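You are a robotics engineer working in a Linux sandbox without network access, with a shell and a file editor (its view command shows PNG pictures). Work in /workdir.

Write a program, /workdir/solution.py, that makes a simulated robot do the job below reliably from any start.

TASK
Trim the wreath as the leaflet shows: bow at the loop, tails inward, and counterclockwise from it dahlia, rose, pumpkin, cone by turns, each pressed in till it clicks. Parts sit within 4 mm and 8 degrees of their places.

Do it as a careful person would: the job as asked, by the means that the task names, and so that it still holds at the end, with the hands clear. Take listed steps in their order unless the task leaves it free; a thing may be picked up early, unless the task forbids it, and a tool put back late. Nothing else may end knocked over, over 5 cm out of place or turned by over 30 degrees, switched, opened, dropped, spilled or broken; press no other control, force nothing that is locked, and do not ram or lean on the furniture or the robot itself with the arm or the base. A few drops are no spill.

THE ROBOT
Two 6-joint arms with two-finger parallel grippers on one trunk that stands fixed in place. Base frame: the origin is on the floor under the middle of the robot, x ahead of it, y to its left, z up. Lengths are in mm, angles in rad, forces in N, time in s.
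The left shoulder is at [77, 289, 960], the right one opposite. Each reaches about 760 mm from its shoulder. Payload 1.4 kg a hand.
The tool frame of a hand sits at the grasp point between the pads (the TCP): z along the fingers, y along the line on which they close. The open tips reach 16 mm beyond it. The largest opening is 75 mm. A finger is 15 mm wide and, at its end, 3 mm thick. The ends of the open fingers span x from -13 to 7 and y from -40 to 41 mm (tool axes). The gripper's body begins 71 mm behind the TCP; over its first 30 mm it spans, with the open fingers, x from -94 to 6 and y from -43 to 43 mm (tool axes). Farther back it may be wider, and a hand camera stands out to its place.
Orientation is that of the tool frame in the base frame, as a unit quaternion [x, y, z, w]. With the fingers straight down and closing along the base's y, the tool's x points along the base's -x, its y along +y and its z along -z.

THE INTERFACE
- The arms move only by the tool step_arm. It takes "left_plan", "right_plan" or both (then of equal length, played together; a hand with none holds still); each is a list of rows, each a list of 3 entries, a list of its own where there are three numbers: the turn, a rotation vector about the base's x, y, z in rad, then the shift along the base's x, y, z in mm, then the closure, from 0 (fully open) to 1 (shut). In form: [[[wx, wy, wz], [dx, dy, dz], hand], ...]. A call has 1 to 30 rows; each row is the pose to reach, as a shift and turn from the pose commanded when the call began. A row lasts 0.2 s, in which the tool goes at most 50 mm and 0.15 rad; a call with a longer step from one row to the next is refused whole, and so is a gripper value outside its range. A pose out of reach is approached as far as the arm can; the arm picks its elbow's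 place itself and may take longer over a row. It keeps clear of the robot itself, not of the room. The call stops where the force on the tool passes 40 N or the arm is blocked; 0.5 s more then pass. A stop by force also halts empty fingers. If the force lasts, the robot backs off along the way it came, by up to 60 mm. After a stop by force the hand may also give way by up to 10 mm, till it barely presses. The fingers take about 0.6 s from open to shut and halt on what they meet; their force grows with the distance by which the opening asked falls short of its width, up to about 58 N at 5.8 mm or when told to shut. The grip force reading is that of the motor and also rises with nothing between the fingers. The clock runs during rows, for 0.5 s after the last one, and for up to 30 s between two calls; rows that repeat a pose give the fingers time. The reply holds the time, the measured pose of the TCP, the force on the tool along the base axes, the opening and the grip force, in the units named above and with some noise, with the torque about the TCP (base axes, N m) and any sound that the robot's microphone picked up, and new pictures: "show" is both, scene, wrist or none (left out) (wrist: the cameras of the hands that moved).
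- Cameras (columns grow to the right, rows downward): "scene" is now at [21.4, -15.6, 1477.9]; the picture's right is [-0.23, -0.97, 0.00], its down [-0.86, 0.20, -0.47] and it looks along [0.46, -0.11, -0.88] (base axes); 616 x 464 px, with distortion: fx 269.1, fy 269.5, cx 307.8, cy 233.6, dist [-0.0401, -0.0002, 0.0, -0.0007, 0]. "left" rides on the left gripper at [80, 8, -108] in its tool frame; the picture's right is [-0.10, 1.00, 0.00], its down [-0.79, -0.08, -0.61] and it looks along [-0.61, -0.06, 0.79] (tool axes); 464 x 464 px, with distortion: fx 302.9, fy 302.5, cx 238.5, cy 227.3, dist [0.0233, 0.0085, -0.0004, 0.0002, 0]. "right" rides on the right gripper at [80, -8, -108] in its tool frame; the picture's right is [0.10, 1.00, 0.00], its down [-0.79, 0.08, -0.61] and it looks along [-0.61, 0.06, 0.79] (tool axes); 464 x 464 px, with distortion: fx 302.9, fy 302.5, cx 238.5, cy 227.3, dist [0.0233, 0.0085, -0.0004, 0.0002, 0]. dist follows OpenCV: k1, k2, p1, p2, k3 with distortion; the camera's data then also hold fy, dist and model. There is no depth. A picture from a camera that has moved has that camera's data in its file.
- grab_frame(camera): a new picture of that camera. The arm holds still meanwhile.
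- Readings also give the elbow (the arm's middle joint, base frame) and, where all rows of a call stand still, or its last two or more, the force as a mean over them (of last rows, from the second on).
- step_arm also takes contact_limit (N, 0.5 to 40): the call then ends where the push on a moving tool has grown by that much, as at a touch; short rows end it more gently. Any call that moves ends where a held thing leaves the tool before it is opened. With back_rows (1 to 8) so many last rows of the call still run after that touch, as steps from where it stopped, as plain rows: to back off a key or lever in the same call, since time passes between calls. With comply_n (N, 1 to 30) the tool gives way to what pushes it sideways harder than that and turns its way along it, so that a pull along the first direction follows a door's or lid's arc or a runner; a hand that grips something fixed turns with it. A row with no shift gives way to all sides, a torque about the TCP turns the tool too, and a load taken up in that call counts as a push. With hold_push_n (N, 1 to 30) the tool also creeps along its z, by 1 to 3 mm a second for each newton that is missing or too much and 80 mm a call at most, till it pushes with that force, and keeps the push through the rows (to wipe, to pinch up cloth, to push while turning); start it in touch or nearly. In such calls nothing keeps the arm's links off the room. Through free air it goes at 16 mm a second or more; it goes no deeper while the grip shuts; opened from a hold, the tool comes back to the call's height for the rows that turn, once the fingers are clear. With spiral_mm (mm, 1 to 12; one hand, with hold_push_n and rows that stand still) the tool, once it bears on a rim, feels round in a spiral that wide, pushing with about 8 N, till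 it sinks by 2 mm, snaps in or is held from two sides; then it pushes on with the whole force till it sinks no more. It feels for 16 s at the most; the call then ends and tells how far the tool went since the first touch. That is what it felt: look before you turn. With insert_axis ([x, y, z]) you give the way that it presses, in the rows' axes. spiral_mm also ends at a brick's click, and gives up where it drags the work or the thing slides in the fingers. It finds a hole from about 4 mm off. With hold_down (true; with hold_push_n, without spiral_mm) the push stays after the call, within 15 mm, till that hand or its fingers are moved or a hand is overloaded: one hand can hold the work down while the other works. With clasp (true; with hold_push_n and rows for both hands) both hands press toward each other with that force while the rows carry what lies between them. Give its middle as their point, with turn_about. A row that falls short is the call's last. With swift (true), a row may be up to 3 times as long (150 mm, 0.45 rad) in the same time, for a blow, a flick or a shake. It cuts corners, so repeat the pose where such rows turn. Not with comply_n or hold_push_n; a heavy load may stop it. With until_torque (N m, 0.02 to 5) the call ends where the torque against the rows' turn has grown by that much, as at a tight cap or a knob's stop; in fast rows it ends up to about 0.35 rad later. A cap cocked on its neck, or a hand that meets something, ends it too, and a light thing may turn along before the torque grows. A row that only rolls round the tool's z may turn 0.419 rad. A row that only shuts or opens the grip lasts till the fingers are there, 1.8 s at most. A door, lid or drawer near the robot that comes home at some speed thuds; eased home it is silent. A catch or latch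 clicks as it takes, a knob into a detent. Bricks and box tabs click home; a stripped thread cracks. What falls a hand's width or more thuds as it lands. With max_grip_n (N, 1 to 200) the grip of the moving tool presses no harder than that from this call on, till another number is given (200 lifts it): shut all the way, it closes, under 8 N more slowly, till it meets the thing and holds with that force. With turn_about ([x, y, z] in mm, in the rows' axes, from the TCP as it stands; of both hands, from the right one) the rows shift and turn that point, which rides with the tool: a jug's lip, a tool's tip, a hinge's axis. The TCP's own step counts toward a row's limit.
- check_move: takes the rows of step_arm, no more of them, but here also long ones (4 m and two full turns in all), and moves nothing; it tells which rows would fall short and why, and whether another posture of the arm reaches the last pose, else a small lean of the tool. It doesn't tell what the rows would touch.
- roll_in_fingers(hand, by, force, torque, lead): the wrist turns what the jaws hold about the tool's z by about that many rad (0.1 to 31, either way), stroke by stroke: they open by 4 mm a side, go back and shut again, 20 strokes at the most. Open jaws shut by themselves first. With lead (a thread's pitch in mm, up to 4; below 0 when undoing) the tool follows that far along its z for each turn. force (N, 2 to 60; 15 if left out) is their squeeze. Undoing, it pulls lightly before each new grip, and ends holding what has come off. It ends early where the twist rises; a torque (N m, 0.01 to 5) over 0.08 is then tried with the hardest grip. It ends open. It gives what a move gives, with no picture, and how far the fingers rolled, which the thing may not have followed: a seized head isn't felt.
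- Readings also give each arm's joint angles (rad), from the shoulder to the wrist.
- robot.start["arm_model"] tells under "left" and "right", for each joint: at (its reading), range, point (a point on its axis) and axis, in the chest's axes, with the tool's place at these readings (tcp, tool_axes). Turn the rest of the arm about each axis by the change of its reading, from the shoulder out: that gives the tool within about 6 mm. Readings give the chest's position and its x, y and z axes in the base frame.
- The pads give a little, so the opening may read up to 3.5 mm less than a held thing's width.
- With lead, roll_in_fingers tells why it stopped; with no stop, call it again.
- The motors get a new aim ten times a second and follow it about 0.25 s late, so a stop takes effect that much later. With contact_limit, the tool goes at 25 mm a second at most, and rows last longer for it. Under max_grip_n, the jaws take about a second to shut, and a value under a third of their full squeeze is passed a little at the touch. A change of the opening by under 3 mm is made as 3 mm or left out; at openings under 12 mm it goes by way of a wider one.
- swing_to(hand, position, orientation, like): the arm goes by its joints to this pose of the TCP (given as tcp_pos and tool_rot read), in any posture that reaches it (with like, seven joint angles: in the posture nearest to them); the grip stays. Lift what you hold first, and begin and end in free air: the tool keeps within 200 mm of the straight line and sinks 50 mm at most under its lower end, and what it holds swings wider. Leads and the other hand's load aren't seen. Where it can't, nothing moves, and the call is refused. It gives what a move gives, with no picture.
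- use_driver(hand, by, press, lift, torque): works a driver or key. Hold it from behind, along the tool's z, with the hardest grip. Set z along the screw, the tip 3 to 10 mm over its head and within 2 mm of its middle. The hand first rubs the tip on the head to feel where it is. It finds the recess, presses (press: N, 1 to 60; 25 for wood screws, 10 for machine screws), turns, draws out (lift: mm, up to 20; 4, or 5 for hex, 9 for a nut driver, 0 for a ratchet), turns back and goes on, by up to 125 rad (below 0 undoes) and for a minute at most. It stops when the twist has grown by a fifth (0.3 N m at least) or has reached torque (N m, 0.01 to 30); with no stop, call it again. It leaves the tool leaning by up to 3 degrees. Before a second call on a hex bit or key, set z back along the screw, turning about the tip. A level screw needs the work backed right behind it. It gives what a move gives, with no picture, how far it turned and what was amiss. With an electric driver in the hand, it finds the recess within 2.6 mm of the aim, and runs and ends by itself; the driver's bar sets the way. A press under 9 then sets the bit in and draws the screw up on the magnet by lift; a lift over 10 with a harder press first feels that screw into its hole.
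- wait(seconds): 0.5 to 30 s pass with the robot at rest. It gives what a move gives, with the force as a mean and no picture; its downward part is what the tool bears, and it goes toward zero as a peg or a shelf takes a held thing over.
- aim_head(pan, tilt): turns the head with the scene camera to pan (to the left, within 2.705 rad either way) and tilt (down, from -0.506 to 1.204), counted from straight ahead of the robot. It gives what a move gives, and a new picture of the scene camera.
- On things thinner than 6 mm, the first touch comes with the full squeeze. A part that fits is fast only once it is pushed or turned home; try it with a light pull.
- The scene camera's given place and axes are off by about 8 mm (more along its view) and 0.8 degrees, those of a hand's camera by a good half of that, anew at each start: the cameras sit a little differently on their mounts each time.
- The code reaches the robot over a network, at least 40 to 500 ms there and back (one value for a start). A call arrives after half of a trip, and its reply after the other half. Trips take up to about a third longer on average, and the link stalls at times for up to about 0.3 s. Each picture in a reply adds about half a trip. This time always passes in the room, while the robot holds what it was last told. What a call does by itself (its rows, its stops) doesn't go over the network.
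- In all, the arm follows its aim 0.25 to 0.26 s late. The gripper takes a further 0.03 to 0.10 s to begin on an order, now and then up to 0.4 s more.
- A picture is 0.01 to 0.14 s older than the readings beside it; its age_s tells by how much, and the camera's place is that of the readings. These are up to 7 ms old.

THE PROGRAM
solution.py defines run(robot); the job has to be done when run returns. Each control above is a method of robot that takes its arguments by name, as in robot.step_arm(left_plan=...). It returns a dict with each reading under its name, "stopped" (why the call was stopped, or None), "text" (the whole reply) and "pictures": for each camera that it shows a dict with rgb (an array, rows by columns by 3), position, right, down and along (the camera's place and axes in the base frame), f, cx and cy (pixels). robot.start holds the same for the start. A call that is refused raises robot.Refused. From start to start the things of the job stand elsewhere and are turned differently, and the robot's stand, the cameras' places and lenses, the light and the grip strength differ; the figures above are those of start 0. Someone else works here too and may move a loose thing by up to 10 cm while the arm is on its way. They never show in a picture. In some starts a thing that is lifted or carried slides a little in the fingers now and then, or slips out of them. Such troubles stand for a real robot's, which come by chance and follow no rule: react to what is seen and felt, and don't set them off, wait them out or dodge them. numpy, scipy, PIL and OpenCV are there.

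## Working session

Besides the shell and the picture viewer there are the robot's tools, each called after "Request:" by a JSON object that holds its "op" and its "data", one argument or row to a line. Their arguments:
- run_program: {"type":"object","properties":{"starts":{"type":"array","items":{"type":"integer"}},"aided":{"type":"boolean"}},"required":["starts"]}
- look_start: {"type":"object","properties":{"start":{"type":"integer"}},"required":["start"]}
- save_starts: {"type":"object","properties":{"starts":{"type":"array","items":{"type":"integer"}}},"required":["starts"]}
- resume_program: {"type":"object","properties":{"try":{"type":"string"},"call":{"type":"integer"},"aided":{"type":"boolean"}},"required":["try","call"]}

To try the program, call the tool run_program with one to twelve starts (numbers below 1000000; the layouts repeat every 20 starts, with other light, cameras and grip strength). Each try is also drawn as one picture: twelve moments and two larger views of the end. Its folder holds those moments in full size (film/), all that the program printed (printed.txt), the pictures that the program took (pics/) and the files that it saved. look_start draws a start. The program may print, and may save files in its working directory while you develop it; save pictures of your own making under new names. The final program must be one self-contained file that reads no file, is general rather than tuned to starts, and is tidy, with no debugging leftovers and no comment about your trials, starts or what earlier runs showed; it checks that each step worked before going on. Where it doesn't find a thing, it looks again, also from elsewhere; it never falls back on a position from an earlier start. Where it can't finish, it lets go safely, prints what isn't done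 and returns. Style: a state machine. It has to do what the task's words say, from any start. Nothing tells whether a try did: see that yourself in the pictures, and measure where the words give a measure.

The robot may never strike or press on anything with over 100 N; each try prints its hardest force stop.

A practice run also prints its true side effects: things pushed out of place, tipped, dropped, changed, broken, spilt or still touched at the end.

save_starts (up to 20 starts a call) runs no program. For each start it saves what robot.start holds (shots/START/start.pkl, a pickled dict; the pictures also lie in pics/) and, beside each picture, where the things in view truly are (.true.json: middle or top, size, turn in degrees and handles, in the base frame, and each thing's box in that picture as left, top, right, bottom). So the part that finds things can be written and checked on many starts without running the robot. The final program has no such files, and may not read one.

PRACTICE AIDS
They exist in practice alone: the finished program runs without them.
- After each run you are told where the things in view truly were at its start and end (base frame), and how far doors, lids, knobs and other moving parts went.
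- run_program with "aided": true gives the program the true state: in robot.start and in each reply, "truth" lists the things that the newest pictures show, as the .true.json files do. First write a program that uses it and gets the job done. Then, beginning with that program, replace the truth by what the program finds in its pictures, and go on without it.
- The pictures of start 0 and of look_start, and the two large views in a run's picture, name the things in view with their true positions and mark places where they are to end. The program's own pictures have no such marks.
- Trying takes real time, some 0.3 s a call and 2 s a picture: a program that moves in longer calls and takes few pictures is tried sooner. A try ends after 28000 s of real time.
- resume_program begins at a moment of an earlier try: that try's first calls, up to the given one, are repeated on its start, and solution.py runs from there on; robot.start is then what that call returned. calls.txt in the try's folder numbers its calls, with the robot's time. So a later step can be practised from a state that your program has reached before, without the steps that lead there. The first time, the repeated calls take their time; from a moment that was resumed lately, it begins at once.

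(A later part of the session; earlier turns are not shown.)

```bash
cd /workdir && cat src/l_plans.py src/m_insert.py
```

```text
# ---------------------------------------------------------------- choosing grips, seats and passes

ROUNDABOUT = rad(np.arange(0, 360, 10))
PASS_COST = 1.0
PASS_Z = 905.0
FINGER_END = np.array([5.0, 0.0, 16.0])


@dataclass
class Grips:
    """Ways to grip a kind of part: the tool's poses in the part's frame and the widths that the fingers read.

    Grips of a family differ only by a turn about the stem of a round part. Only the firm ones can press it in.
    """
    tools: Pose
    widths: np.ndarray
    families: np.ndarray
    firm: np.ndarray
    costs: np.ndarray

    def held(self, kind, index):
        return Part(kind, self.tools[index].inverse())


@functools.cache
def grips_of(kind):
    if kind.round:
        holds = [(kind.waist * UP, ROUNDABOUT, kind.width, max(5.0, 38.0 - kind.waist), True, 0.0),
                 (13.5 * UP, ROUNDABOUT, 15.0, 11.0, False, 0.3)]
    else:
        holds = [(kind.waist * UP, rad([90, 270]), kind.width, 9.0, True, 0.0),
                 ([-41.0, 0.0, 23.7], rad([0, 180]), 53.0, 9.0, True, 0.3),
                 ([0.0, 35.0, 32.0], rad([90, 270]), 37.0, 8.0, False, 0.3),
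                 ([0.0, -35.0, 32.0], rad([90, 270]), 37.0, 8.0, False, 0.3)]
    columns = []
    for number, (point, yaws, width, depth, firm, cost) in enumerate(holds):
        yaw, lean = grid_of(yaws, np.arange(-180, 180, 5))
        rot = leaning(yaw, rad(lean))
        tools = Pose(point - depth * rot[..., 2], rot)
        centres, radii = hand_spheres(width + 8)
        clear = (kind.distance(tools.place(centres)) - radii).min(1) > 0
        family = 1000 * number + lean + (0 if kind.round else 10000 * yaw)
        columns.append([np.broadcast_to(column, clear.shape + np.shape(column)[1:])[clear]
                        for column in (tools.pos, rot, width, family, firm, cost)])
    pos, rot, widths, families, firm, costs = map(np.concatenate, zip(*columns))
    return Grips(Pose(pos, rot), widths, np.unique(families, return_inverse=True)[1], firm, costs)


def way_up(tools):
    """The steepest direction in which open fingers slide off what lies between them."""
    closing = tools.rot[..., 1]
    return unit(UP - closing[..., 2:] * closing)


def lifted(tools, opening, load=None):
    """These poses, raised till the hand is in the free air."""
    centres, radii = hand_spheres(opening, load)
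    rise = np.maximum(CLUTTER_Z + 14 - (tools.place(centres)[..., 2] - radii).min(-1), 0)
    direction = way_up(tools) if load is None else UP
    return tools.shifted(direction * (rise / direction[..., 2])[..., None])


def backed(tools, distance):
    return tools.shifted(-distance * tools.rot[..., 2])


def tightness(gap):
    return np.exp(-np.maximum(gap, -30) / 3.0)


def stretch(q):
    return np.exp(-np.maximum(joint_room(q), -1) / 0.1)


@dataclass
class Grasp:
    """A planned pose of a hand, how far it opens there and how it then holds the part."""
    hand: str
    tool: Pose
    opening: float
    width: float
    held: Part
    cost: float


class Planner:
    """Rates poses of the hands among the things on the table; a lower cost is better."""

    def __init__(self, pilot):
        self.pilot, self.body, self.room = pilot, pilot.body, pilot.room
        self.filled = set()
        self.loose = []

    def placed(self):
        return [seated(self.room.ring, hole) for hole in sorted(self.filled)]

    def free_holes(self, kind):
        return [hole for hole, due in enumerate(HOLE_KINDS) if due is kind and hole not in self.filled]

    def hole_of(self, part):
        """The hole in which a loose part stands as it should, or None."""
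        for hole in self.free_holes(part.kind):
            seat = seated(self.room.ring, hole)
            askew = angle_between(part.axis, UP) if part.kind.round else part.pose.gap(seat.pose)[1]
            if norm((part.middle - seat.middle) * [1, 1, 0.5]) < 4.5 and askew < rad(10 if part.kind.round else 6):
                return hole
        return None

    def sockets(self):
        free = np.delete(self.room.ring.holes(), sorted(self.filled), 0)
        return np.vstack([free] + [rack.holes() for rack in self.room.racks])

    def pose_costs(self, hand, tools, openings):
        """For a hand that comes down to these poses."""
        model = self.body.models[hand]
        costs, openings = np.full(len(tools.pos), np.inf), np.broadcast_to(openings, len(tools.pos))
        good = np.flatnonzero((tools.rot[:, 2, 2] < -0.4) & (np.abs(tools.rot[:, 2, 1]) < 0.55))
        good = good[joint_room(model.joints(tools[good])) > 0]
        good = good[joint_room(model.joints(lifted(tools[good], openings[good]))) > 0]
        q = model.joints(tools[good])
        centres, radii = arm_spheres(model, q, openings[good])
        fixed = (np.minimum(room_distance(self.room, centres), table_distance(self.room, centres)) - radii).min(1)
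        fixed = np.minimum(fixed, own_arm_gap(hand, q, centres, radii))
        good, q, centres, fixed = (values[fixed > -1] for values in (good, q, centres, fixed))
        swept = centres[:, None] + way_up(tools[good])[:, None, None] * np.array([0.0, 12.0, 26.0])[:, None, None]
        placed, loose = ((parts_distance(parts, swept) - radii).min((1, 2)) for parts in (self.placed(), self.loose))
        costs[good] = tightness(fixed) + tightness(placed) + tightness(0.6 * loose + 2) + stretch(q)
        return costs

    def seat_costs(self, hand, hole, tools, widths):
        """For setting a part into a hole; a lean of about 30 degrees shows the peg and presses well."""
        ring = self.room.ring
        nearness = norm(ring.holes()[:, :2] - arm_base(OTHER[hand])[:2]) - norm(ring.holes()[:, :2] - arm_base(hand)[:2])
        better_left = 0.002 * (nearness[self.free_holes(HOLE_KINDS[hole])].max() - nearness[hole])
        lean = np.arctan2(-tools.rot[:, 2, 0], -tools.rot[:, 2, 2])
        cramped = np.minimum(tightness(self.finger_room(tools, widths) - 1), 0.5)
        return self.pose_costs(hand, tools.shifted(5 * UP), widths + 8) + min(better_left, 0.5) + (lean - rad(28)) ** 2 + cramped

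    @staticmethod
    def finger_room(tools, widths):
        """How far the fingertips stay above the ring."""
        lowest = -6 * np.abs(tools.rot[..., 2, 0]) - (widths / 2 + 2.5) * np.abs(tools.rot[..., 2, 1]) + 16 * tools.rot[..., 2, 2]
        return tools.pos[..., 2] + lowest - BOARD_Z

    def grip_costs(self, hand, kind):
        """For each grip, the cost of setting a part that this hand holds so into the best of its holes."""
        grips = grips_of(kind)
        best = np.full(grips.families.max() + 1, np.inf)
        for hole in self.free_holes(kind):
            tools = seated(self.room.ring, hole).pose @ grips.tools[grips.firm]
            np.minimum.at(best, grips.families[grips.firm], self.seat_costs(hand, hole, tools, grips.widths[grips.firm]))
        return best[grips.families] + grips.costs

    def best_seat(self, hand, held):
        """The cost, the hole and the part's axes there for what a hand holds."""
        options = []
        for hole in self.free_holes(held.kind):
            seat = seated(self.room.ring, hole).pose
            rots = seat.rot @ axis_turn(2, rad(np.arange(0, 360, 4) if held.kind.round else [0.0]))
            tools = Pose(seat.pos, rots) @ held.pose.inverse()
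            costs = self.seat_costs(hand, hole, tools, self.body.width(hand))
            options.append((costs.min(), hole, rots[costs.argmin()]))
        return min(options, key=lambda option: option[0])

    def best_press(self, crown, opening):
        """The hand and its pose for pressing with the fingertips on the top of a part."""
        swing, lean = grid_of(rad(np.arange(-180, 180, 15)), rad(np.arange(0, 61, 5)))
        tools = Pose(crown - apply(leaning(swing, lean), FINGER_END), leaning(swing, lean))
        costs = {hand: self.pose_costs(hand, tools, opening) + (lean / rad(45)) ** 2 for hand in HANDS}
        hand = min(HANDS, key=lambda hand: costs[hand].min())
        return hand, tools[costs[hand].argmin()]

    def best_grasp(self, hand, part, shunned=()):
        """How a hand best takes a part from the table; a lying one may be met askew."""
        kind, grips = part.kind, grips_of(part.kind)
        upright = kind.round and angle_between(part.axis, UP) < rad(20)
        if kind.round and not upright:
            part = Part(kind, Pose(part.pose.pos, frame(part.axis, np.cross(UP, part.axis))))
        passed = PASS_COST + min(self.grip_costs(OTHER[hand], kind).min(), PASS_COST + 0.5)
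        onward = np.minimum(self.grip_costs(hand, kind), passed + grips.costs)
        index, skew, margin, short = grid_of(np.flatnonzero(grips.firm | (not kind.round)),
                                             rad([0] if upright else [0, -15, 15, -30, 30, -45, 45]), [11.0, 20.0],
                                             [0.0] if upright else [0.0, 3.5])
        tools = part.pose @ grips.tools[index]
        tools = Pose(tools.pos + (tools.rot - axis_turn(2, skew) @ tools.rot)[..., 2] * 6.0, axis_turn(2, skew) @ tools.rot)
        tools = backed(tools, short[:, None])
        openings = np.minimum(grips.widths[index] + margin, FULL_OPENING)
        costs = self.pose_costs(hand, tools, openings) + onward[index] + (skew / rad(35)) ** 2 + short / 12
        good = np.flatnonzero(np.isfinite(costs))
        centres, radii = hand_spheres(openings[good])
        costs[good] += tightness((part.distance(tools[good].place(centres)) - radii).min(1))
        for tool in shunned:
            costs[good] += np.exp(-(tools[good].gap(tool)[1] / 0.3) ** 2) * (tools[good].gap(tool)[0] < 20)
        i = costs.argmin()
        return Grasp(hand, tools[i], openings[i], grips.widths[index[i]], part.on(tools[i].inverse()), costs[i])

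    def best_pass(self, giver, held):
        """The giver's pose and the other hand's grasp for passing a part above the ring, or None."""
        taker, kind, grips = OTHER[giver], held.kind, grips_of(held.kind)
        from_below = grips.tools.rot[:, 2, 2] > (-0.1 if kind.round else -1)
        back = PASS_COST + self.grip_costs(giver, kind).min() + grips.costs + np.where(from_below, 0.0, 1.0)
        costs = np.minimum(self.grip_costs(taker, kind), np.minimum(back, 4.0))
        index = np.arange(len(costs))[::2 if kind.round else 1]
        tools, width = held.pose @ grips.tools, self.body.width(giver)
        gaps = np.full(len(costs), np.inf)
        for mine, my_back, theirs, their_back in ((0, 0, 14, 0), (12, 0, 0, 0), (0, 0, 14, 12), (12, 12, 0, 0),
                                                  (0, 0, 14, 30), (12, 30, 0, 0)):
            centres, radii = hand_spheres(grips.widths[index] + theirs)
            centres = (backed(tools[index], their_back).place(centres) + my_back * UP).astype(np.float32)
            gaps[index] = np.minimum(gaps[index], sphere_gaps(centres, radii, *map(np.float32, hand_spheres(width + mine))))
            index = index[gaps[index] > 0.5]
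        costs[index] += 1.5 * tightness(gaps[index])
        index = index[np.argsort(costs[index])[:80]]
        middle = lift(self.room.ring.where[:2], PASS_Z)
        swing, lean, roll, nearer = grid_of(rad(np.arange(-50, 51, 25)), rad(np.arange(10, 111, 20)),
                                            rad(np.arange(-120, 121, 24)), [0.0, 60.0])
        givers = Pose(middle - np.outer(nearer, [1.0, 0.0, -0.4]), leaning(outward(giver, middle) + swing, lean, roll))
        givers = givers[joint_room(self.body.models[giver].joints(backed(givers, 55))) > 0.05]
        q = self.body.models[giver].joints(givers)
        good = (joint_room(q) > 0.05) & (self.pilot.air(giver, q, mind_other=False) > 5)
        which, index = grid_of(np.flatnonzero(good), index)
        takers = givers[which] @ tools[index]
        taken, before = (self.body.models[taker].joints(backed(takers, distance)) for distance in (0, 55))
        costs = costs[index] + stretch(q[which]) + np.maximum(stretch(taken), stretch(before))
        for i in np.argsort(costs)[:600]:
            if min(joint_room(taken[i]), joint_room(before[i])) > 0 and self._arms_clear(giver, q[which[i]], taken[i]):
                width = grips.widths[index[i]]
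                return givers[which[i]], Grasp(taker, takers[i], width + 14, width, grips.held(kind, index[i]), costs[i])
        return None

    def _arms_clear(self, giver, q, taken):
        """Whether the taker is in the free air and each arm's links are clear of the other arm."""
        taker = OTHER[giver]
        return (self.pilot.air(taker, taken, mind_other=False) > 5
                and sphere_gaps(*link_spheres(giver, q), *self.pilot.spheres(taker, taken)) > 8
                and sphere_gaps(*link_spheres(taker, taken), *self.pilot.spheres(giver, q)) > 8)
# ---------------------------------------------------------------- putting a peg into its hole

SLANT = 0.27


class Touch:
    """Brings a point of a tool down on a place and pushes there.

    The joints are soft: a push is made by aiming them beyond their place, and has to be taken back the same way.
    """

    def __init__(self, body, hand, point, rot, place):
        self.body, self.hand, self.point, self.rot, self.place = body, hand, point, rot, place
        self.aim = None

    def offset(self):
        return self.body.tool(self.hand).place(self.point) - self.place

    def joints(self, xy, height):
        return self.body.models[self.hand].joints(Pose(self.place + lift(xy, height) - self.rot @ self.point, self.rot))

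    def go(self, *path, pace=0.25):
        """Takes back any push and moves on through these joint angles."""
        path = path if self.aim is None else (self.body.q(self.hand), *path)
        start, self.aim = self.aim, None
        if self.body.follow(self.hand, path, pace=pace, rest=1, start=start):
            raise Setback(f"the {self.hand} hand was stopped at the ring")

    def push(self, force, sink=0.0, slant=0.0):
        """Aims so much lower and pushes down; tells whether the push stands."""
        q, (*xy, height) = self.body.q(self.hand), self.offset()
        lower = q + self.joints(xy, height - sink) - self.joints(xy, height)
        aim = lower + force * joint_strain(self.hand, q, self.point, slant)
        stopped = self.body.follow(self.hand, [lower, aim] if sink else [aim], pace=0.12 + force / 100, rest=1, start=self.aim)
        self.aim = None if stopped else aim
        return not stopped

    def press(self, most, height):
        """Pushes harder and harder, then eases off to a height; tells whether something clicked.

        Long steps against a thing would count as a blocked arm, so they are kept short.
        """
        clicks, start, q = self.body.clicks, self.offset(), self.body.q(self.hand)
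        give = forward(self.hand, q)[0].gap(forward(self.hand, q + joint_strain(self.hand, q, self.point, SLANT))[0])[0]
        for force in np.arange(5.0, most + 1, min(4.0, 17 / give)):
            stands = self.push(force, slant=SLANT)
            note("PRESS", force, self.offset(), self.body.force(self.hand), "give", give)  #dev
            if self.body.clicks > clicks or not stands or norm((self.offset() - start)[:2]) > 12:
                break
        self.go(self.joints(start[:2], height), pace=0.5)
        return self.body.clicks > clicks


class Insertion(Touch):
    """Feels for a hole with the peg of a held part, keeping a map of where the hole may still be."""
    STEP = 0.25
    CAPTURE = 1.1

    def __init__(self, body, hand, held, rot, hole):
        super().__init__(body, hand, held.pose.pos, rot, hole)
        self.touches = []
        self.places = square_grid(8.0, self.STEP)
        self.chances = sum(np.exp(-(norm(self.places) / width) ** 2 / 2) / width ** 3 for width in (1.3, 3.0))

    @property
    def surface(self):
        return np.median(self.touches) if self.touches else 0.0

    def depth(self):
        return self.surface - self.offset()[2]

    def hover(self, xy):
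        height = self.surface + (2.5 if self.touches else 3.5)
        rise = [self.joints(self.offset()[:2], self.surface + 8)] if self.depth() > -6 else []
        self.go(*rise, self.joints(xy, self.surface + 8), self.joints(xy, height))
        for attempt in range(3):
            if norm(self.offset()[:2] - xy) > 0.7 or self.offset()[2] > height + 2:
                self.go(self.joints(xy, height))

    def peck(self):
        """Sets the peg down where the hole most likely is; tells whether it went in."""
        likely = blur(self.chances, 0.9 / self.STEP)
        onward = unit((self.place - arm_base(self.hand))[:2])
        self.hover(self.places[np.unravel_index(likely.argmax(), likely.shape)] - 0.5 * onward)
        before = self.offset()
        self.push(3.0, sink=4.0 - self.depth())
        for force in (4.5, 6.0):
            if self.depth() < 6 and (self.depth() > 2.5 or self.body.force(self.hand)[2] < 2.3):
                note("  partly", self.offset(), self.body.force(self.hand))  #dev
                self.push(force, sink=2.0)
        after = self.offset()
        note("PECK", before, after, "surface", self.surface, self.body.force(self.hand))  #dev
        if self.depth() > 5:
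            return True
        self.touches.append(after[2])
        slide = after[:2] - before[:2]
        along = np.clip((self.places - before[:2]) @ slide / (slide @ slide + 1e-6), 0, 1)
        passed = norm(self.places - before[:2] - along[..., None] * slide)
        self.chances *= 1 - 0.85 * np.exp(-(passed / self.CAPTURE) ** 2 / 1.4)
        return False

    def seat(self, room):
        """Lowers the peg as far as the fingers have room, and presses if they stay clear; tells whether it clicked."""
        height = max(-room, 0) - PEG_LENGTH
        self.go(self.joints(self.offset()[:2], height - 1))
        return room > 1.5 and self.press(25.0, height)

    def withdraw(self):
        self.go(*(self.joints(self.offset()[:2], height) for height in (10.0, 25.0)))
```

```bash
cd /workdir && cat src/e_boards.py src/f_room.py
```

```text
# ---------------------------------------------------------------- ring, racks and calibration

RING_INNER, RING_OUTER = 94.0, 166.0
RACK_HALF = np.array([147.0, 67.0])
RACK_DEPTH = 12.0


@dataclass(eq=False)
class Board:
    """A flat wooden thing with a known pattern of holes; where is its x, y and yaw."""
    where: np.ndarray

    def pose(self, where=None):
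        where = self.where if where is None else where
        return Pose(np.r_[where[:2], BOARD_Z], axis_turn(2, where[2]))

    def holes(self, where=None):
        return self.pose(where).place(lift(self.PATTERN, 0.0))


class Ring(Board):
    """The wreath: its loop lies on its x axis, and its holes count counterclockwise from there."""
    PATTERN = axis_turn(2, rad(np.r_[0, np.linspace(31, 329, 16)]))[:, :2, 0] * np.r_[130, [142, 118] * 8][:, None]

    @staticmethod
    def outline(xy):
        return np.abs(norm(xy) - (RING_INNER + RING_OUTER) / 2) - (RING_OUTER - RING_INNER) / 2


class Rack(Board):
    PATTERN = np.array(list(itertools.product([-120.0, -40.0, 40.0, 120.0], [-40.0, 40.0])))

    @staticmethod
    def outline(xy):
        return box_distance(xy, RACK_HALF)


def find_holes(rgb):
    """Pixels of small dark spots that have plain wood all round them."""
    image = blur(rgb.astype(np.float32), 0.7)
    red = image[..., 0]
    dark = red < 0.6 * cv2.morphologyEx(red, cv2.MORPH_CLOSE, disc(15))
    count, labels, stats, _ = cv2.connectedComponentsWithStats(dark.astype(np.uint8))
    found = []
    for label in range(1, count):
        x, y, w, h, area = stats[label]
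        if area < 4 or max(w, h) > 36 or min(x, y) < 4 or x + w > rgb.shape[1] - 4 or y + h > rgb.shape[0] - 4:
            continue
        window = np.s_[y - 4:y + h + 4, x - 4:x + w + 4]
        spot = (labels[window] == label).astype(np.uint8)
        r, g, b = image[window][cv2.dilate(spot, disc(4)) > cv2.dilate(spot, disc(2))].T
        level = np.median(r)
        wooden = np.mean((r > 1.25 * b) & (r > 1.06 * g) & (r < 1.8 * g))
        if wooden < 0.9 or np.percentile(r, 8) < 0.78 * level or red[window][spot > 0].min() > 0.55 * level:
            continue
        weight = np.clip((0.9 - red[window] / level) / 0.4, 0, 1) * cv2.dilate(spot, disc(1))
        rows, columns = np.mgrid[window]
        found.append(np.array([(weight * columns).sum(), (weight * rows).sum()]) / weight.sum())
    return np.array(found).reshape(-1, 2)


def pair_up(spots, expected, slopes):
    """Pairs spots with expected pixels that may be off together, by slopes @ unit noise.

    Returns the evidence over the best rival pairing, the spots' and the pixels' indices.
    """
    count = len(expected)
    flat = slopes.reshape(2 * count, -1)
    start = flat @ flat.T + np.diag(0.35 ** 2 + 0.03 ** 2 * (flat ** 2).sum(1))

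    def evidence(mean, cover):
        blocks = cover.reshape(count, 2, count, 2)[np.arange(count), :, np.arange(count)] + 1e-6 * np.eye(2)
        miss = spots[:, None] - mean.reshape(-1, 2)
        square = np.einsum("sni,nij,snj->sn", miss, np.linalg.inv(blocks), miss)
        return np.where(square < 16, 10.0 - 0.5 * np.log(np.linalg.det(blocks)) - square / 2, -np.inf)

    found = {frozenset(): 0.0}
    for seed in map(tuple, np.argwhere(evidence(expected, start) > -6)):
        if any(seed in pairs for pairs in found):
            continue
        mean, cover, pairs, total = expected.ravel(), start, [], 0.0
        gains, pair = evidence(mean, cover), seed
        while not pairs or gains[pair] > 0:
            total += gains[pair]
            pairs.append(pair)
            rows = slice(2 * pair[1], 2 * pair[1] + 2)
            gain = cover[:, rows] @ np.linalg.inv(cover[rows, rows])
            mean, cover = mean + gain @ (spots[pair[0]] - mean[rows]), cover - gain @ cover[rows]
            gains = evidence(mean, cover)
            gains[[spot for spot, _ in pairs]] = gains[:, [hole for _, hole in pairs]] = -np.inf
            pair = np.unravel_index(gains.argmax(), gains.shape)
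        found[frozenset(pairs)] = total
    best = max(found, key=found.get)
    rival = max(total for pairs, total in found.items() if not pairs & best)
    return (found[best] - rival, *np.array(sorted(best), int).reshape(-1, 2).T)


class Calibration:
    """Fits the errors of both arms and the boards' places to the holes and fingertips seen."""
    WOBBLE = rad([0.06, 0.06, 0.06, 0.09, 0.12, 0.09])
    BOARD_SPREAD = [9.0, 9.0, rad(1.5)]

    def __init__(self, models, boards):
        self.models = models
        self.boards = boards
        size = len(ArmModel.PRIOR)
        self.slots = {hand: np.arange(size) + size * i for i, hand in enumerate(HANDS)}
        self.board_slots = 2 * size + np.arange(3 * len(boards))
        self.mean = self._state()
        self.prior = self.doubt = np.diag(np.r_[ArmModel.SPREAD, ArmModel.SPREAD, self.BOARD_SPREAD * len(boards)] ** 2)
        self.sightings = []

    def _state(self):
        return np.concatenate([self.models[hand].errors for hand in HANDS] + [board.where for board in self.boards])

    def holes(self, nudge=0.0):
        places = (self._state()[self.board_slots] + nudge).reshape(-1, 3)
        return np.concatenate([board.holes(where) for board, where in zip(self.boards, places)])

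    def _expect(self, view, fingertips=False):
        """Pixels of all holes (or the fingertips), and their slopes by the state and by this pose's wobble."""
        model = self.models[view.camera]
        steps = model.SPREAD * 1e-3
        errors = model.errors + np.vstack([np.zeros(len(steps)), np.diag(steps)])
        cameras = model.mount(errors) if fingertips else model.tool(view.q, errors) @ model.mount(errors)
        seen = view.pixels(cameras.local(FINGERTIPS if fingertips else self.holes()))
        slopes = np.zeros(seen.shape[1:] + self.mean.shape)
        slopes[..., self.slots[view.camera]] = np.moveaxis(seen[1:] - seen[0], 0, -1) / steps
        if not fingertips:
            for slot, nudge in zip(self.board_slots, 1e-4 * np.eye(len(self.board_slots))):
                slopes[..., slot] = (view.pixels(cameras[0].local(self.holes(nudge))) - seen[0]) / 1e-4
        return seen[0], slopes, slopes[..., self.slots[view.camera][:6]] * self.WOBBLE

    def match(self, view, needed):
        """The indices of the holes that a hand's picture surely shows, and their pixels."""
        spots = find_holes(view.rgb)
        expected, slopes, wobble = self._expect(view)
        near = np.flatnonzero(view.inside(expected, -60))
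        if len(spots) and len(near):
            spread = np.concatenate([slopes @ np.linalg.cholesky(self.doubt), 1.5 * wobble], -1)
            evidence, mine, theirs = pair_up(spots, expected[near], 1.3 * spread[near])
            if evidence > needed:
                return near[theirs], spots[mine]
        return np.zeros(0, int), np.zeros((0, 2))

    def add(self, view, needed=12.0):
        """Takes in a hand's picture and gives it the best pose; tells which holes it showed."""
        indices, pixels = self.match(view, needed)
        if len(indices):
            self.sightings.append((view, indices, pixels, False))
            self.solve()
        model, q = self.models[view.camera], view.q
        view.tool = model.tool(q)
        if len(indices):
            expected, _, wobble = self._expect(view)
            wobble = 2.0 * wobble[indices].reshape(-1, 6)
            miss = (pixels - expected[indices]).ravel()
            q = q + 2.0 * self.WOBBLE * np.linalg.solve(wobble.T @ wobble + 0.3 ** 2 * np.eye(6), wobble.T @ miss)
        view.pose = model.tool(q) @ model.mount()
        return indices

    def add_fingertips(self, views):
        pixels = find_fingertips(views, self.models[views[0].camera].mount())
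        if pixels is not None:
            self.sightings.append((views[0], [0, 1], pixels, True))
            self.solve()
        return pixels is not None

    def solve(self):
        for step in range(2):
            normal = np.linalg.inv(self.prior)
            pull = normal @ (self.mean - self._state())
            for view, indices, pixels, fingertips in self.sightings:
                expected, slopes, wobble = (a[indices].reshape(2 * len(indices), -1) for a in self._expect(view, fingertips))
                noise = (0.7 if fingertips else 0.3) ** 2 * np.eye(len(wobble)) + wobble @ wobble.T
                white = np.linalg.inv(np.linalg.cholesky(noise))
                miss, slopes = white @ (pixels.ravel() - expected[:, 0]), white @ slopes
                trust = 1 / (1 + (miss / 4) ** 2) if step else np.ones(len(miss))
                normal += slopes.T @ (slopes * trust[:, None])
                pull += slopes.T @ (miss * trust)
            self.doubt = np.linalg.inv(normal)
            state = self._state() + self.doubt @ pull
            for hand in HANDS:
                self.models[hand].errors = state[self.slots[hand]]
            for board, where in zip(self.boards, state[self.board_slots].reshape(-1, 3)):
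                board.where = where

    def digest(self):
        """Folds the pictures so far into the prior; the boards may creep a little from here on."""
        self.doubt[self.board_slots, self.board_slots] += np.array([0.4, 0.4, rad(0.15)] * len(self.boards)) ** 2
        self.mean, self.prior, self.sightings = self._state(), self.doubt, []

    def relocate(self, board, where, doubt):
        """A board may have been moved and is now about there."""
        self.digest()
        slots = self.board_slots.reshape(-1, 3)[self.boards.index(board)]
        self.doubt[slots, slots] += np.square([doubt, doubt, doubt / RING_OUTER])
        board.where = self.mean[slots] = where


FINGERTIPS = np.array([[4.7, -38.7, 16.0], [4.7, 38.7, 16.0]])


def find_fingertips(views, mount):
    """Pixels of the open fingers' ends, from pictures in which only the background changes."""
    image = blur(np.max([view.rgb.max(2) for view in views], 0).astype(np.float32), 0.6)
    found = []
    for tip in FINGERTIPS:
        near, root = views[0].pixels(mount.local([tip, tip + [0.0, 3.0 * np.sign(tip[1]), -20.0]]))
        along = unit(near - root)
        steps = np.arange(-28.0, 28.0, 0.25)
        grid = near + steps[:, None, None] * along + steps[None, :, None] * [along[1], -along[0]]
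        patch = sample(image, grid)
        dark = (patch < np.percentile(patch, [3, 50]).mean()).astype(np.uint8)
        _, labels = cv2.connectedComponents(dark)
        finger = labels == np.bincount(labels[0][dark[0] > 0], minlength=1).argmax()
        end = np.flatnonzero(finger.any(1)).max()
        if not dark[0].any() or end > len(steps) - 8:
            return None
        found.append(grid[max(end - 8, 0):end + 1][finger[max(end - 8, 0):end + 1]].mean(0))
    span, expected = np.diff(found, axis=0)[0], np.diff(views[0].pixels(mount.local(FINGERTIPS)), axis=0)[0]
    return np.array(found) if norm(span - expected) < 0.09 * norm(expected) else None
# ---------------------------------------------------------------- the table, from the head's picture

CELL = 2.0
GRID_X, GRID_Y = np.arange(120.0, 1000.0, CELL), np.arange(-760.0, 760.0, CELL)
GRID = np.stack(np.meshgrid(GRID_X, GRID_Y, indexing="ij"), -1)
BLOCK_HALF = np.array([28.0, 28.0, 13.0])
LEAFLET_WIDTH, LEAFLET_RISE = 420.0, np.array([148.0, 0.0, 265.0])


def lift(xy, z):
    xy = np.asarray(xy, float)
    return np.concatenate([xy, np.full(xy.shape[:-1] + (1,), z)], -1)


def from_above(view, image, z):
    return sample(image, view.project(lift(GRID, z)))


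def at_grid(plan, xy):
    return sample(plan, (xy[..., ::-1] - [GRID_Y[0], GRID_X[0]]) / CELL)


def peak(plan):
    index = np.unravel_index(plan.argmax(), plan.shape)
    return GRID[index], plan[index]


def box_distance(local, half):
    beyond = np.abs(local) - half
    return norm(np.maximum(beyond, 0)) + np.minimum(beyond.max(-1), 0)


def in_plan(where, xy):
    """Points of the table's plane in the axes of a thing at (x, y, yaw)."""
    return (xy - where[:2]) @ axis_turn(2, where[2])[:2, :2]


def stencil_fit(plan, outline, size):
    """For every cell, how well a shape there is filled and has an empty border."""
    distance = outline(square_grid(size, CELL))
    body, border = distance < -3, (distance > 5) & (distance < 17)
    return cv2.filter2D(plan.astype(np.float32), -1, body / body.sum() - border / border.sum(),
                        borderType=cv2.BORDER_CONSTANT)


def square_grid(half, step):
    steps = np.arange(-half, half + step / 2, step)
    return np.stack(np.meshgrid(steps, steps, indexing="ij"), -1)


def fit_dots(dots, sort, centre, yaws):
    """The board of this sort, near a centre, whose holes cover most dark dots."""
    shifts = centre + square_grid(12.0, 1.5).reshape(-1, 2)
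    patterns = sort.PATTERN @ np.swapaxes(axis_turn(2, yaws)[:, :2, :2], 1, 2)
    scores = at_grid(dots, shifts[:, None, None] + patterns).mean(-1)
    shift, yaw = np.unravel_index(scores.argmax(), scores.shape)
    return sort(np.r_[shifts[shift], yaws[yaw]])


def traced(board, where, before, after):
    """The place in a later picture of a board that stood there in an earlier one."""
    def patch(view, xy):
        return sample(blur(np.log(np.float32(view.rgb) + 10), 0.8), view.project(lift(where[:2] + xy, BOARD_Z)))
    near, shifts = square_grid(200.0, 4.0), square_grid(120.0, 4.0)
    scene, best = patch(after, square_grid(320.0, 4.0)), (np.inf, where)
    for yaw in rad(np.arange(-40.0, 40.1, 2.0)):
        mask = np.float32(board.outline(near @ axis_turn(2, where[2] + yaw)[:2, :2]) < 10)
        misfit = cv2.matchTemplate(scene, patch(before, near @ axis_turn(2, yaw)[:2, :2]), cv2.TM_SQDIFF, mask=mask)
        if misfit.min() / mask.sum() < best[0]:
            best = (misfit.min() / mask.sum(), where + np.r_[shifts.reshape(-1, 2)[misfit.argmin()], yaw])
    return best[1]


def find_leaflet(view, ring):
    """The middle of the leaflet's foot and its yaw, from the four edges of the slanted sheet."""
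    light = np.log(blur(view.rgb.astype(np.float32).mean(2), 0.7) + 5)
    along, across = np.linspace(0.03, 0.97, 16)[:, None], np.array([0.0, LEAFLET_WIDTH, 0.0])
    edges = [((along - 0.5) * across, -unit(LEAFLET_RISE)), ((along - 0.5) * across + LEAFLET_RISE, unit(LEAFLET_RISE)),
             (along * LEAFLET_RISE + across / 2, unit(across)), (along * LEAFLET_RISE - across / 2, -unit(across))]
    feet = ring.where[:2] + np.array(list(itertools.product(np.arange(170.0, 380, 5), np.arange(-220.0, 220, 5))))
    best = (-np.inf, None)
    for yaw in rad(np.arange(-22.0, 22.1, 2)):
        sheets = Pose(lift(feet, TABLE_Z), axis_turn(2, yaw))
        steps = [sample(light, view.project(sheets.place(points - 5 * out)))
                 - sample(light, view.project(sheets.place(points + 5 * out))) for points, out in edges]
        scores = np.clip(np.concatenate(steps, 1), -0.2, 0.2).mean(1)
        if scores.max() > best[0]:
            best = (scores.max(), np.r_[feet[scores.argmax()], yaw])
    return best[1]


def strongest_step(profile, places, allowed):
    change = np.convolve(profile, np.r_[np.ones(6), -np.ones(6)], "same")
    return places[np.where(allowed, change, -np.inf).argmax()]


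@dataclass
class Room:
    """The fixed things; block and leaflet are (x, y, yaw), wall is a y and front an x."""
    ring: Ring
    racks: list
    block: np.ndarray
    leaflet: np.ndarray
    wall: float
    front: float

    @property
    def boards(self):
        return [self.ring, *self.racks]

    @property
    def left(self):
        """How far to the left the job's things may lie."""
        return max([rack.where[1] for rack in self.racks] + [self.ring.where[1] + 260]) + 215


def find_room(view):
    """Finds the ring, the racks and the table's bounds; None if no ring is in the picture."""
    top = from_above(view, view.rgb, BOARD_Z).astype(np.float32) + 1
    middle = (np.abs(GRID[..., 0] - 560) < 240) & (np.abs(GRID[..., 1]) < 400)
    plain = top.max(2) < 1.3 * top.min(2)
    top /= np.median(top[middle & plain], 0) if (middle & plain).any() else top.mean()
    red, green, blue = np.moveaxis(top, 2, 0)
    centre, fit = peak(stencil_fit(blue < 0.8 * np.maximum(red, green), Ring.outline, 186))
    if fit < 0.6:
        return None
    dots = np.clip(1 - red / cv2.morphologyEx(red, cv2.MORPH_CLOSE, disc(4)), 0, 0.5)
    wood = (blue < 0.75 * red) & (green > 0.66 * red) & (green < 0.92 * red) & (red > 0.55)
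    dots = blur(dots * (blur(wood.astype(np.float32), 2.0) > 0.45), 0.8)
    ring = fit_dots(dots, Ring, centre, rad(np.arange(-180.0, 180)))
    wood &= norm(GRID - ring.where[:2]) > RING_OUTER + 8
    racks = []
    for side in HANDS.values():
        fits = stencil_fit(wood, Rack.outline, 166)
        centre, fit = peak(fits * (np.abs(side * (GRID[..., 1] - ring.where[1]) - 300) < 140))
        if fit > 0.45:
            racks.append(fit_dots(dots, Rack, centre, rad(np.arange(-8.0, 8.1))))
            wood &= Rack.outline(in_plan(racks[-1].where, GRID)) > 14
    right = min([rack.where[1] - RACK_HALF[1] for rack in racks] + [ring.where[1] - RING_OUTER])
    low = np.log(from_above(view, view.rgb, TABLE_Z).astype(np.float32) + 1)
    beside = low[np.abs(GRID_X - ring.where[0] - 100) < 220]
    warmth = np.percentile(beside[..., 0] - beside[..., 2], 20, 0)
    wall = strongest_step(warmth, GRID_Y, np.abs(GRID_Y - right + 190) < 110)
    before = low[:, np.abs(GRID_Y - ring.where[1]) < 330]
    front = strongest_step(np.median(before[..., 2], 1), GRID_X,
                           (GRID_X > GRID_X[8]) & (GRID_X < ring.where[0] - RING_OUTER - 5))
    wood &= (GRID[..., 0] > front + 15) & (GRID[..., 1] > wall) & (GRID[..., 1] < right)
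    block, _ = peak(stencil_fit(wood, lambda xy: box_distance(xy, BLOCK_HALF[:2]), 46))
    return Room(ring, racks, np.r_[block, 0.0], find_leaflet(view, ring), wall, front)
```

```bash
cd /workdir && cat dev/build.py dev/tail.py dev/S.py dev/sum.py dev/bowonly.py tmp/fits.py; ls runs | tail -20
```

```text
"""build.py final | dev [RUN CALL [STATE]] [file.py ...]"""
import glob,sys,re
s='\n\n'.join(open(f).read() for f in sorted(glob.glob('/workdir/src/*.py')))
a=sys.argv[1:]
if a[0]=='final': s=''.join(l for l in s.splitlines(True) if not l.rstrip().endswith('#dev'))
else:
    s+='\n\n'+open('/workdir/dev/tail.py').read()
    r=[x for x in a[1:] if not x.endswith('.py')]
    if r: s+='\nRESUME=%r\n'%((r[0],int(r[1]),*r[2:]),)
    for x in a[1:]:
        if x.endswith('.py'): s+='\n\n'+open(x).read()
compile(s,'solution','exec');open('/workdir/solution.py','w').write(s)
import resource,sys,pickle,os,time,traceback,io
np.set_printoptions(precision=1,suppress=True,linewidth=200)
class Logged:
    def __init__(s,robot):
        s.robot=robot;s.start=robot.start;s.Refused=robot.Refused;s.n=0;s.f=open('dev.txt','w');s.p=open('log.pk','wb');s.keep('start',{},robot.start);s.clock=0;s.truth=robot.start.get('truth')
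    def keep(s,name,k,r):
        r=dict(r);r['pictures']={c:{**p,'rgb':cv2.imencode('.png',np.ascontiguousarray(p['rgb']))[1]} for c,p in (r.get('pictures') or {}).items()}
        pickle.dump((name,k,r),s.p);s.p.flush()
    def say(s,*a): print(*a,file=s.f,flush=True)
    def __getattr__(s,name):
        def f(**k):
            r=getattr(s.robot,name)(**k);s.n+=1;s.keep(name,k,r);s.clock=r.get('clock',s.clock);s.truth=r.get('truth',s.truth)
            extra=[l for l in r['text'].split('\n') if l and not l.startswith(('left_','right_','chest','head','clock','stops so','right joints','left joints'))]
            h=None if name!='step_arm' else 'left' if 'left_plan' in k else 'right'
            if h: s.say('   #%d'%(s.n+OFFSET),h[0],{a:b for a,b in k.items() if 'plan' not in a} or '',len(k[h+'_plan']),np.array(k[h+'_plan'][-1][1]),'->',np.array(r[h+'_tcp_pos']),'F',np.array(r[h+'_wrist_force']),'w',r[h+'_width'],r[h+'_grasp_force'],'t',r.get('clock'),extra or '')
            else: s.say('   #%d'%(s.n+OFFSET),name,k)
            return r
        return f
def note(*a): LOG.say(*[('%.2f'%x if isinstance(x,float) else x) for x in a])
def checkpoint(job,state):
    if os.path.exists('/workdir/STOP') or os.path.exists('STOP'): raise KeyboardInterrupt
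    note('==',state.__name__,'#%d'%(LOG.n+OFFSET),'t',LOG.clock,'cpu %.0f'%time.process_time(),'mb',resource.getrusage(0).ru_maxrss>>10,time.strftime('%H:%M:%S'))
    if state.__name__ in KEEP:
        robot,job.body.robot=job.body.robot,None;job.body.reading.pop('pictures',None)
        class P(pickle.Pickler):
            def persistent_id(s,o): return o.name if isinstance(o,Kind) else 'class '+o.__name__ if isinstance(o,type) and globals().get(o.__name__) is o and o.__module__==Job.__module__ else None
        P(open('state%d.pk'%(LOG.n+OFFSET),'wb')).dump((job,state.__name__));job.body.robot=robot
def restore(path):
    class U(pickle.Unpickler):
        def persistent_load(s,i): return globals()[i[6:]] if i.startswith('class ') else next(k for k in KINDS if k.name==i)
    return U(open(path,'rb')).load()
KEEP=('choose','examine','pick','inspect','hand_over','insert','press_home')
RESUME=None;OFFSET=0;EXPERIMENT=None
def run(robot):
    global LOG,OFFSET
    LOG=Logged(robot)
    try:
        if RESUME:
            OFFSET=RESUME[1];job,state=restore('/workdir/runs/%s/state%d.pk'%RESUME[:2]);job.body.robot=LOG
            fresh=Job.__new__(Job);fresh.body=job.body
            if len(RESUME)>2: state=RESUME[2]
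            if 'upgrade' in globals(): upgrade(job)
        else: job,state=Job(LOG),'survey'
        if EXPERIMENT: EXPERIMENT(job)
        else: job.run(getattr(job,state))
    except KeyboardInterrupt: print('dev stop')
    except Exception:
        LOG.say(traceback.format_exc());print('CRASH',traceback.format_exc()[-600:])
def _pickler(f):
    class P(pickle.Pickler):
        def persistent_id(s,o): return o.name if isinstance(o,Kind) else 'class '+o.__name__ if isinstance(o,type) and globals().get(o.__name__) is o and o.__module__==Job.__module__ else None
    return P(f)
_look,_sight,_seek=Body.look,Sight.__init__,seek_part
def _look2(s,hand):
    v=_look(s,hand);v.call=LOG.n;return v
def _sight2(s,view,*a,**k):
    _sight(s,view,*a,**k);s.args=(view,a,k)
def overlay(part,sights,size=200,span=62):
    ims=[]
    for s in sights:
        c=s.project(part.middle-6*part.axis);k=size/(2*span*s.scale(part.middle)/1.2);sg=1 if s.view.camera=='scene' else -1
        M=np.array([[sg*k,0,size/2-sg*k*c[0]],[0,sg*k,size/2-sg*k*c[1]]])
        im=cv2.warpAffine((255*np.clip(s.image[...,::-1]/1.3,0,1)**.7).astype(np.uint8),M,(size,size),flags=cv2.INTER_CUBIC)
        try:
            for p in s.project(outline(part,s)[0])@M[:,:2].T+M[:,2]: cv2.circle(im,(int(p[0]*8),int(p[1]*8)),5,(255,255,0),-1,cv2.LINE_AA,3)
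        except Exception: pass
        ims.append(im)
    return np.hstack(ims)
def truth_near(kind,point):
    T=[t for t in LOG.truth or [] if kind.name in t['name']]
    t=min(T,key=lambda t:norm(np.array(t['centre'])-point),default=None)
    return t and (t['centre'],t['tilt'],t['yaw'])
def seek_part(kind,sights,*a,**k):
    fit,score=_seek(kind,sights,*a,**k)
    if isinstance(LOG,Logged):
        import copy
        os.makedirs('fits',exist_ok=True);name='fits/%04d_%d'%(LOG.n+OFFSET,len([f for f in os.listdir('fits') if f.startswith('%04d'%(LOG.n+OFFSET)) and f.endswith('pk')]));S=[]
        for s in sights: v=copy.copy(s.args[0]);v.rgb=None;S.append((v,*s.args[1:]))
        _pickler(open(name+'.pk','wb')).dump((kind,S,a,k,fit,score,LOG.truth));cv2.imwrite(name+'.png',overlay(fit.part,sights))
    return fit,score
Body.look,Sight.__init__=_look2,_sight2
import sys,glob,pickle,time,os
sys.path.insert(0,'/workdir/tmp')
for _f in sorted(glob.glob('/workdir/src/*.py'))+['/workdir/dev/tail.py']: exec(compile(open(_f).read(),_f,'exec'))
np.set_printoptions(precision=2,suppress=True,linewidth=170)
from mont import mont
class _Q:
    n=0;clock=0;truth=None
    def say(s,*a): print(*a)
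LOG=_Q()
def read_pose(r,h): return Pose(np.array(r[h+'_tcp_pos'],float),Rotation.from_quat(r[h+'_tool_rot']).as_matrix())
def models_of(start): return {h:ArmModel(h,read_pose(start,h).inverse()@given_pose(start['pictures'][h])) for h in HANDS}
def true_ring(start):
    t=[t for t in start['truth'] if 'ring' in t['name']][0];a=rad(t['yaw']+90)
    return Ring(np.array([t['centre'][0]-21*np.cos(a),t['centre'][1]-21*np.sin(a),a]))
def read_log(run,want=None):
    "list of (name,args,reply); pictures decoded for the calls in want (all if None). Index = call number less the resume offset"
    L=[];f=open('/workdir/runs/%s/log.pk'%run,'rb')
    while True:
        try: n,k,r=pickle.load(f)
        except Exception: return L
        if want is None or len(L) in want:
            for p in r['pictures'].values(): p['rgb']=cv2.imdecode(p['rgb'],1)
        else: r['pictures']={}
        L.append((n,k,r))
def offset_of(run):
    import re;m=re.search(r"^RESUME=\('[^']*', (\d+)",open('/workdir/runs/%s/solution.py'%run).read(),re.M);return int(m.group(1)) if m else 0
def state_of(run,call=None):
    cs=sorted(int(f.split('state')[-1][:-3]) for f in glob.glob('/workdir/runs/%s/state*.pk'%run))
    c=cs[0] if call is None else max(x for x in cs if x<=call)
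    return restore('/workdir/runs/%s/state%d.pk'%(run,c))[0]
def log_views(L,models):
    play={h:0. for h in HANDS};prev=L[0][2];out=[]
    for i,(n,k,r) in enumerate(L):
        r={**prev,'pictures':{},**r}
        for h in HANDS:
            dq=inverse(h,read_pose(r,h))[0]-inverse(h,read_pose(prev,h))[0];play[h]=np.clip(play[h]+dq,-ArmModel.BASE_PLAY,ArmModel.BASE_PLAY)
        prev=r
        for c,p in r.get('pictures',{}).items():
            if n=='grab_frame' and c!=k['camera']:continue
            v=View(c,p);v.call=i;v.r=r;v.qs={h:inverse(h,read_pose(r,h))-np.eye(6)[0]*play[h] for h in HANDS}
            if c in HANDS:
                v.q=inverse(c,v.pose@models[c].given_mount.inverse());v.q[0]-=play[c];v.opening=r[c+'_width']
            out.append(v)
    return out
def repose(v,models):
    if v.camera in HANDS: m=models[v.camera];v.tool=m.tool(v.q);v.pose=v.tool@m.mount()
def up(v): return (v.rgb[::-1,::-1,::-1] if v.camera!='scene' else v.rgb[...,::-1]).copy()
def true_things(L):
    T=[]
    for n,k,r in L:
        for t in r.get('truth') or []:
            if ('pick' in t['name'] or 'bow' in t['name']) and not any(u['name']==t['name'] and norm(np.array(u['centre'])-t['centre'])<10 for u in T): T.append(t)
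    return T
_logs={}
def load_fit(path):
    kind,S,a,k,fit,score,truth=restore(path);run=path.split('runs/')[1].split('/')[0]
    if run not in _logs:
        _logs.clear();f=open('/workdir/runs/%s/log.pk'%run,'rb');_logs[run]=[]
        try:
            while True: _logs[run].append(pickle.load(f)[2]['pictures'])
        except Exception: pass
    sights=[]
    for v,aa,kk in S: v.rgb=cv2.imdecode(_logs[run][v.call][v.camera]['rgb'],1);sights.append(Sight(v,*aa,**kk))
    return kind,sights,a,k,fit,score,truth
def tiles(ims,labels,width=1800,out='/workdir/tmp/m.png'):
    rows=[[]];w=0
    for im,l in zip(ims,labels):
        im=im.copy();cv2.putText(im,l,(2,12),0,.42,(0,255,255),1,cv2.LINE_AA);im[:,-2:]=255;im[-1:]=255
        if w+im.shape[1]>width: rows.append([]);w=0
        rows[-1].append(im);w+=im.shape[1]
    rows=[np.hstack(r) for r in rows];W=max(r.shape[1] for r in rows)
    cv2.imwrite(out,np.vstack([np.pad(r,((0,0),(0,W-r.shape[1]),(0,0))) for r in rows]))
exec(open('/workdir/dev/up16.py').read(),globals());upgrade16=upgrade;del upgrade
"sum.py RUNPREFIX [-v]: one line per cycle"
import sys,glob,re
for d in sorted(sum([glob.glob('/workdir/runs/%s*'%a) for a in sys.argv[1:] if a[0]!='-'],[])):
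    try: T=open(d+'/dev.txt').read().split('\n')
    except Exception: continue
    out=[];cur='';last='';done=0;odd=False;pk=[]
    def flush():
        global cur,odd
        if cur and (odd or '-v' in sys.argv): out.append(cur)
        cur='';odd=False
    for l in T:
        w=l.replace('[',' ').replace(']',' ').split()
        if not w: continue
        if w[0]=='==':
            last=l
            if w[1]=='choose': flush();cur=w[2];np_=0
            if w[1] in('search','lay_down'): cur+=' '+w[1].upper()+w[2];odd=True
        elif w[0]=='EXAMINE':
            m=re.search(r'true \(\[(.*?)\], (\S+),',l);cur+=' %s %s(%.0f,%.0f) t%.0f/%s s%.0f'%(w[1],w[2][0],float(w[3]),float(w[4]),float(w[7]),m and m.group(2),float(w[9]))
        elif w[0]=='GRASP': cur+=' G%s%s'%(w[1][0],w[3]);odd|=float(w[3])>3
        elif w[0]=='last': cur+='/%.0f'%float(w[2])
        elif w[0]=='INSPECT': cur+=' I(%.0f,%.0f)'%(float(w[w.index('stem')+1]),float(w[w.index('doubt')+1]))
        elif w[0]=='PASS': cur+=' PASS%s'%w[3];np_+=1;odd|=np_>1
        elif w[0]=='SEAT': cur+=' h%s c%s'%(w[1],w[3])
        elif w[0]=='holes' and 'slid' in w: cur+=' sl%.1f'%float(w[-1])+('' if 'True' in w else ' unseen')
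        elif w[0]=='PRESS': f=w[1]
        elif w[0] in('DONE','SET','SILENT'):
            cur+=' %s'%w[0]+(' p'+w[3] if len(w)>3 else '')+' F'+f;done+=w[0]=='DONE';odd|=w[0]!='DONE'
            if len(w)>3: pk.append(int(w[3]));odd|=int(w[3])>5
        elif w[0]=='TAMP': cur+=' TAMP'
        elif w[0] in('SETBACK','BOARD','TURN'): cur+=' <%s %s>'%(l[:70].replace('SETBACK ',''),last.split()[2]);odd=True
        elif w[0]=='Traceback': cur+=' TRACEBACK';odd=True
        elif w[0][0]=='#' and re.search(r't [\d.]+ \[',l):
            e=re.search(r't [\d.]+ (\[.*)',l).group(1).strip()
            if e!="['heard: snap']": cur+=' {%s %s}'%(w[0],e[2:-2][:90]);odd=True
    flush()
    print(d.split('/')[-1],'done',done,'pecks',''.join(str(min(p,9)) for p in pk),'|',last[3:])
    for o in out: print('  ',o)
_cp=checkpoint
def checkpoint(job,state):
    _cp(job,state)
    for k in KINDS[:4]: job.rounds[k]=99
    if job.setbacks>=5: raise KeyboardInterrupt
Job.report=lambda s:None
"fits.py RUN [calls...] -> tmp/m.png"
import sys;sys.path.insert(0,'/workdir/dev')
from S import *
ims=[];lab=[];run=None
for a in sys.argv[1:]:
    if '_' in a: run=a;continue
    for f in sorted(glob.glob('/workdir/runs/%s/fits/%s_*.png'%(run,'*' if a=='all' else '%04d'%int(a)))):
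        fit,score=restore(f[:-3]+'pk')[4:6];ims.append(cv2.imread(f));lab.append('%s %s %s s%.0f h%.2f st%.0f'%(run.split('start')[1],os.path.basename(f)[:-4],fit.part.kind.name,score,fit.head,fit.stem))
tiles(ims,lab,1600)
016_start0
016_start1
016_start2
016_start3
016_start4
016_start5
016_start6
016_start7
016_start8
016_start9
017_start7
018_start0
018_start3
018_start7
018_start9
019_start1
019_start19
019_start3
019_start7
019_start9
```

```bash
cd /workdir && python3 dev/sum.py 019 -v; python3 tmp/fits.py 019_start9 all; grep -v "^   #" runs/019_start9/dev.txt | head -60
```

```text
019_start1 done 1 pecks 2 | choose #118 t 259.80 cpu 35 mb 212 07:31:32
   #45 bow r(383,-362) t2/None s3728 Gr2.11/3584 I(52,1) PASS1.90 I(55,0) PASS0.86 I(95,0) h0 c0.59 sl0.3 DONE p2 F9.81
   #118
019_start19 done 1 pecks 1 | choose #116 t 246.50 cpu 36 mb 213 07:31:13
   #43 bow r(449,-342) t34/None s4203 Gr1.56/2191 I(17,0) I(48,0) PASS1.38 I(86,0) PASS0.09 I(51,0) h0 c0.03 sl0.5 DONE p1 F17.00
   #116
019_start3 done 0 pecks  | recover #98 t 233.80 cpu 60 mb 214 07:30:38
   #41 bow r(373,-413) t25/None s2911 Gr2.29 <the right hand didn't get through  #48>
   #51 bow r(373,-413) t25/None s2840 Gr2.29 <the right hand didn't get through  #60>
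   #63 bow r(373,-413) t25/None s2892 Gr2.30 <the right hand didn't get through  #72>
   #75 bow r(373,-413) t25/None s2879 Gr2.29 <the right hand didn't get through  #84>
   #87 bow r(373,-413) t25/None s2918 Gr2.30 <the right hand didn't get through  #96>
019_start7 done 1 pecks 1 | choose #108 t 222.30 cpu 31 mb 214 07:30:29
   #41 bow r(623,-361) t34/None s2736 Gr2.61/1679 I(115,0) PASS1.69 I(74,0) h0 c1.65 sl0.3 SET p1 F17.00 bow l(619,70) t0/None s3569 TAMP DONE F19.89
   #108
019_start9 done 0 pecks  | choose #204 t 424.80 cpu 128 mb 213 07:35:20
   #43 bow r(600,-496) t26/None s1253 <no bow is where one seemed to be  #44>
   #53 bow r(597,-493) t26/None s1249 <no bow is where one seemed to be  #55>
   #64 bow r(597,-493) t26/None s1253 <no bow is where one seemed to be  #66>
   #75 bow r(597,-493) t26/None s1266 <no bow is where one seemed to be  #77>
   #86 SEARCH#88
   #126 SEARCH#127
   #165 SEARCH#166
   #204
== survey #0 t 0 cpu 2 mb 184 07:25:20
== calibrate #3 t 7.20 cpu 4 mb 205 07:25:30
holes [18, 12, 7, 11, 16, 12, 13, 8, 10]
holes [16, 13, 12, 9, 11, 7, 9, 13, 8]
== choose #43 t 89.60 cpu 12 mb 213 07:27:09
spots [([591.0, -499.0], 1.35)]
== examine #44 t 89.60 cpu 16 mb 213 07:27:18
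EXAMINE bow right [ 599.8 -495.8  776.6] tilt 25.82 score 1253.21 head 0.11 stem 0.00 true None
SETBACK no bow is where one seemed to be 
== recover #52 t 106.90 cpu 22 mb 213 07:27:41
== choose #53 t 110.70 cpu 22 mb 213 07:27:44
spots [([591.0, -499.0], 1.07)]
== examine #55 t 113.80 cpu 25 mb 213 07:27:52
EXAMINE bow right [ 597.4 -493.3  778.4] tilt 25.87 score 1248.64 head 0.10 stem 0.00 true None
SETBACK no bow is where one seemed to be 
== recover #63 t 128.50 cpu 32 mb 213 07:28:15
== choose #64 t 132.70 cpu 32 mb 213 07:28:17
spots [([591.0, -499.0], 0.76)]
== examine #66 t 135.70 cpu 35 mb 213 07:28:25
EXAMINE bow right [ 597.  -493.3  778.6] tilt 26.11 score 1252.61 head 0.10 stem 0.00 true None
SETBACK no bow is where one seemed to be 
== recover #74 t 150.60 cpu 42 mb 213 07:28:49
== choose #75 t 154.50 cpu 42 mb 213 07:28:52
spots [([591.0, -499.0], 0.46)]
== examine #77 t 157.60 cpu 45 mb 213 07:29:02
EXAMINE bow right [ 597.2 -492.7  778.7] tilt 25.77 score 1265.90 head 0.11 stem 0.00 true None
SETBACK no bow is where one seemed to be 
== recover #85 t 172.10 cpu 51 mb 213 07:29:27
== choose #86 t 175.80 cpu 51 mb 213 07:29:30
spots []
== search #88 t 178.90 cpu 55 mb 213 07:29:39
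spots []
spots []
spots []
spots []
spots []
spots []
spots []
spots []
spots []
spots []
spots []
spots []
spots []
spots []
spots []
spots []
spots []
spots []
== choose #126 t 259.30 cpu 75 mb 213 07:31:31
spots []
== search #127 t 259.30 cpu 78 mb 213 07:31:36
spots []
spots []
spots []
spots []
spots []
spots []
spots []
spots []
```

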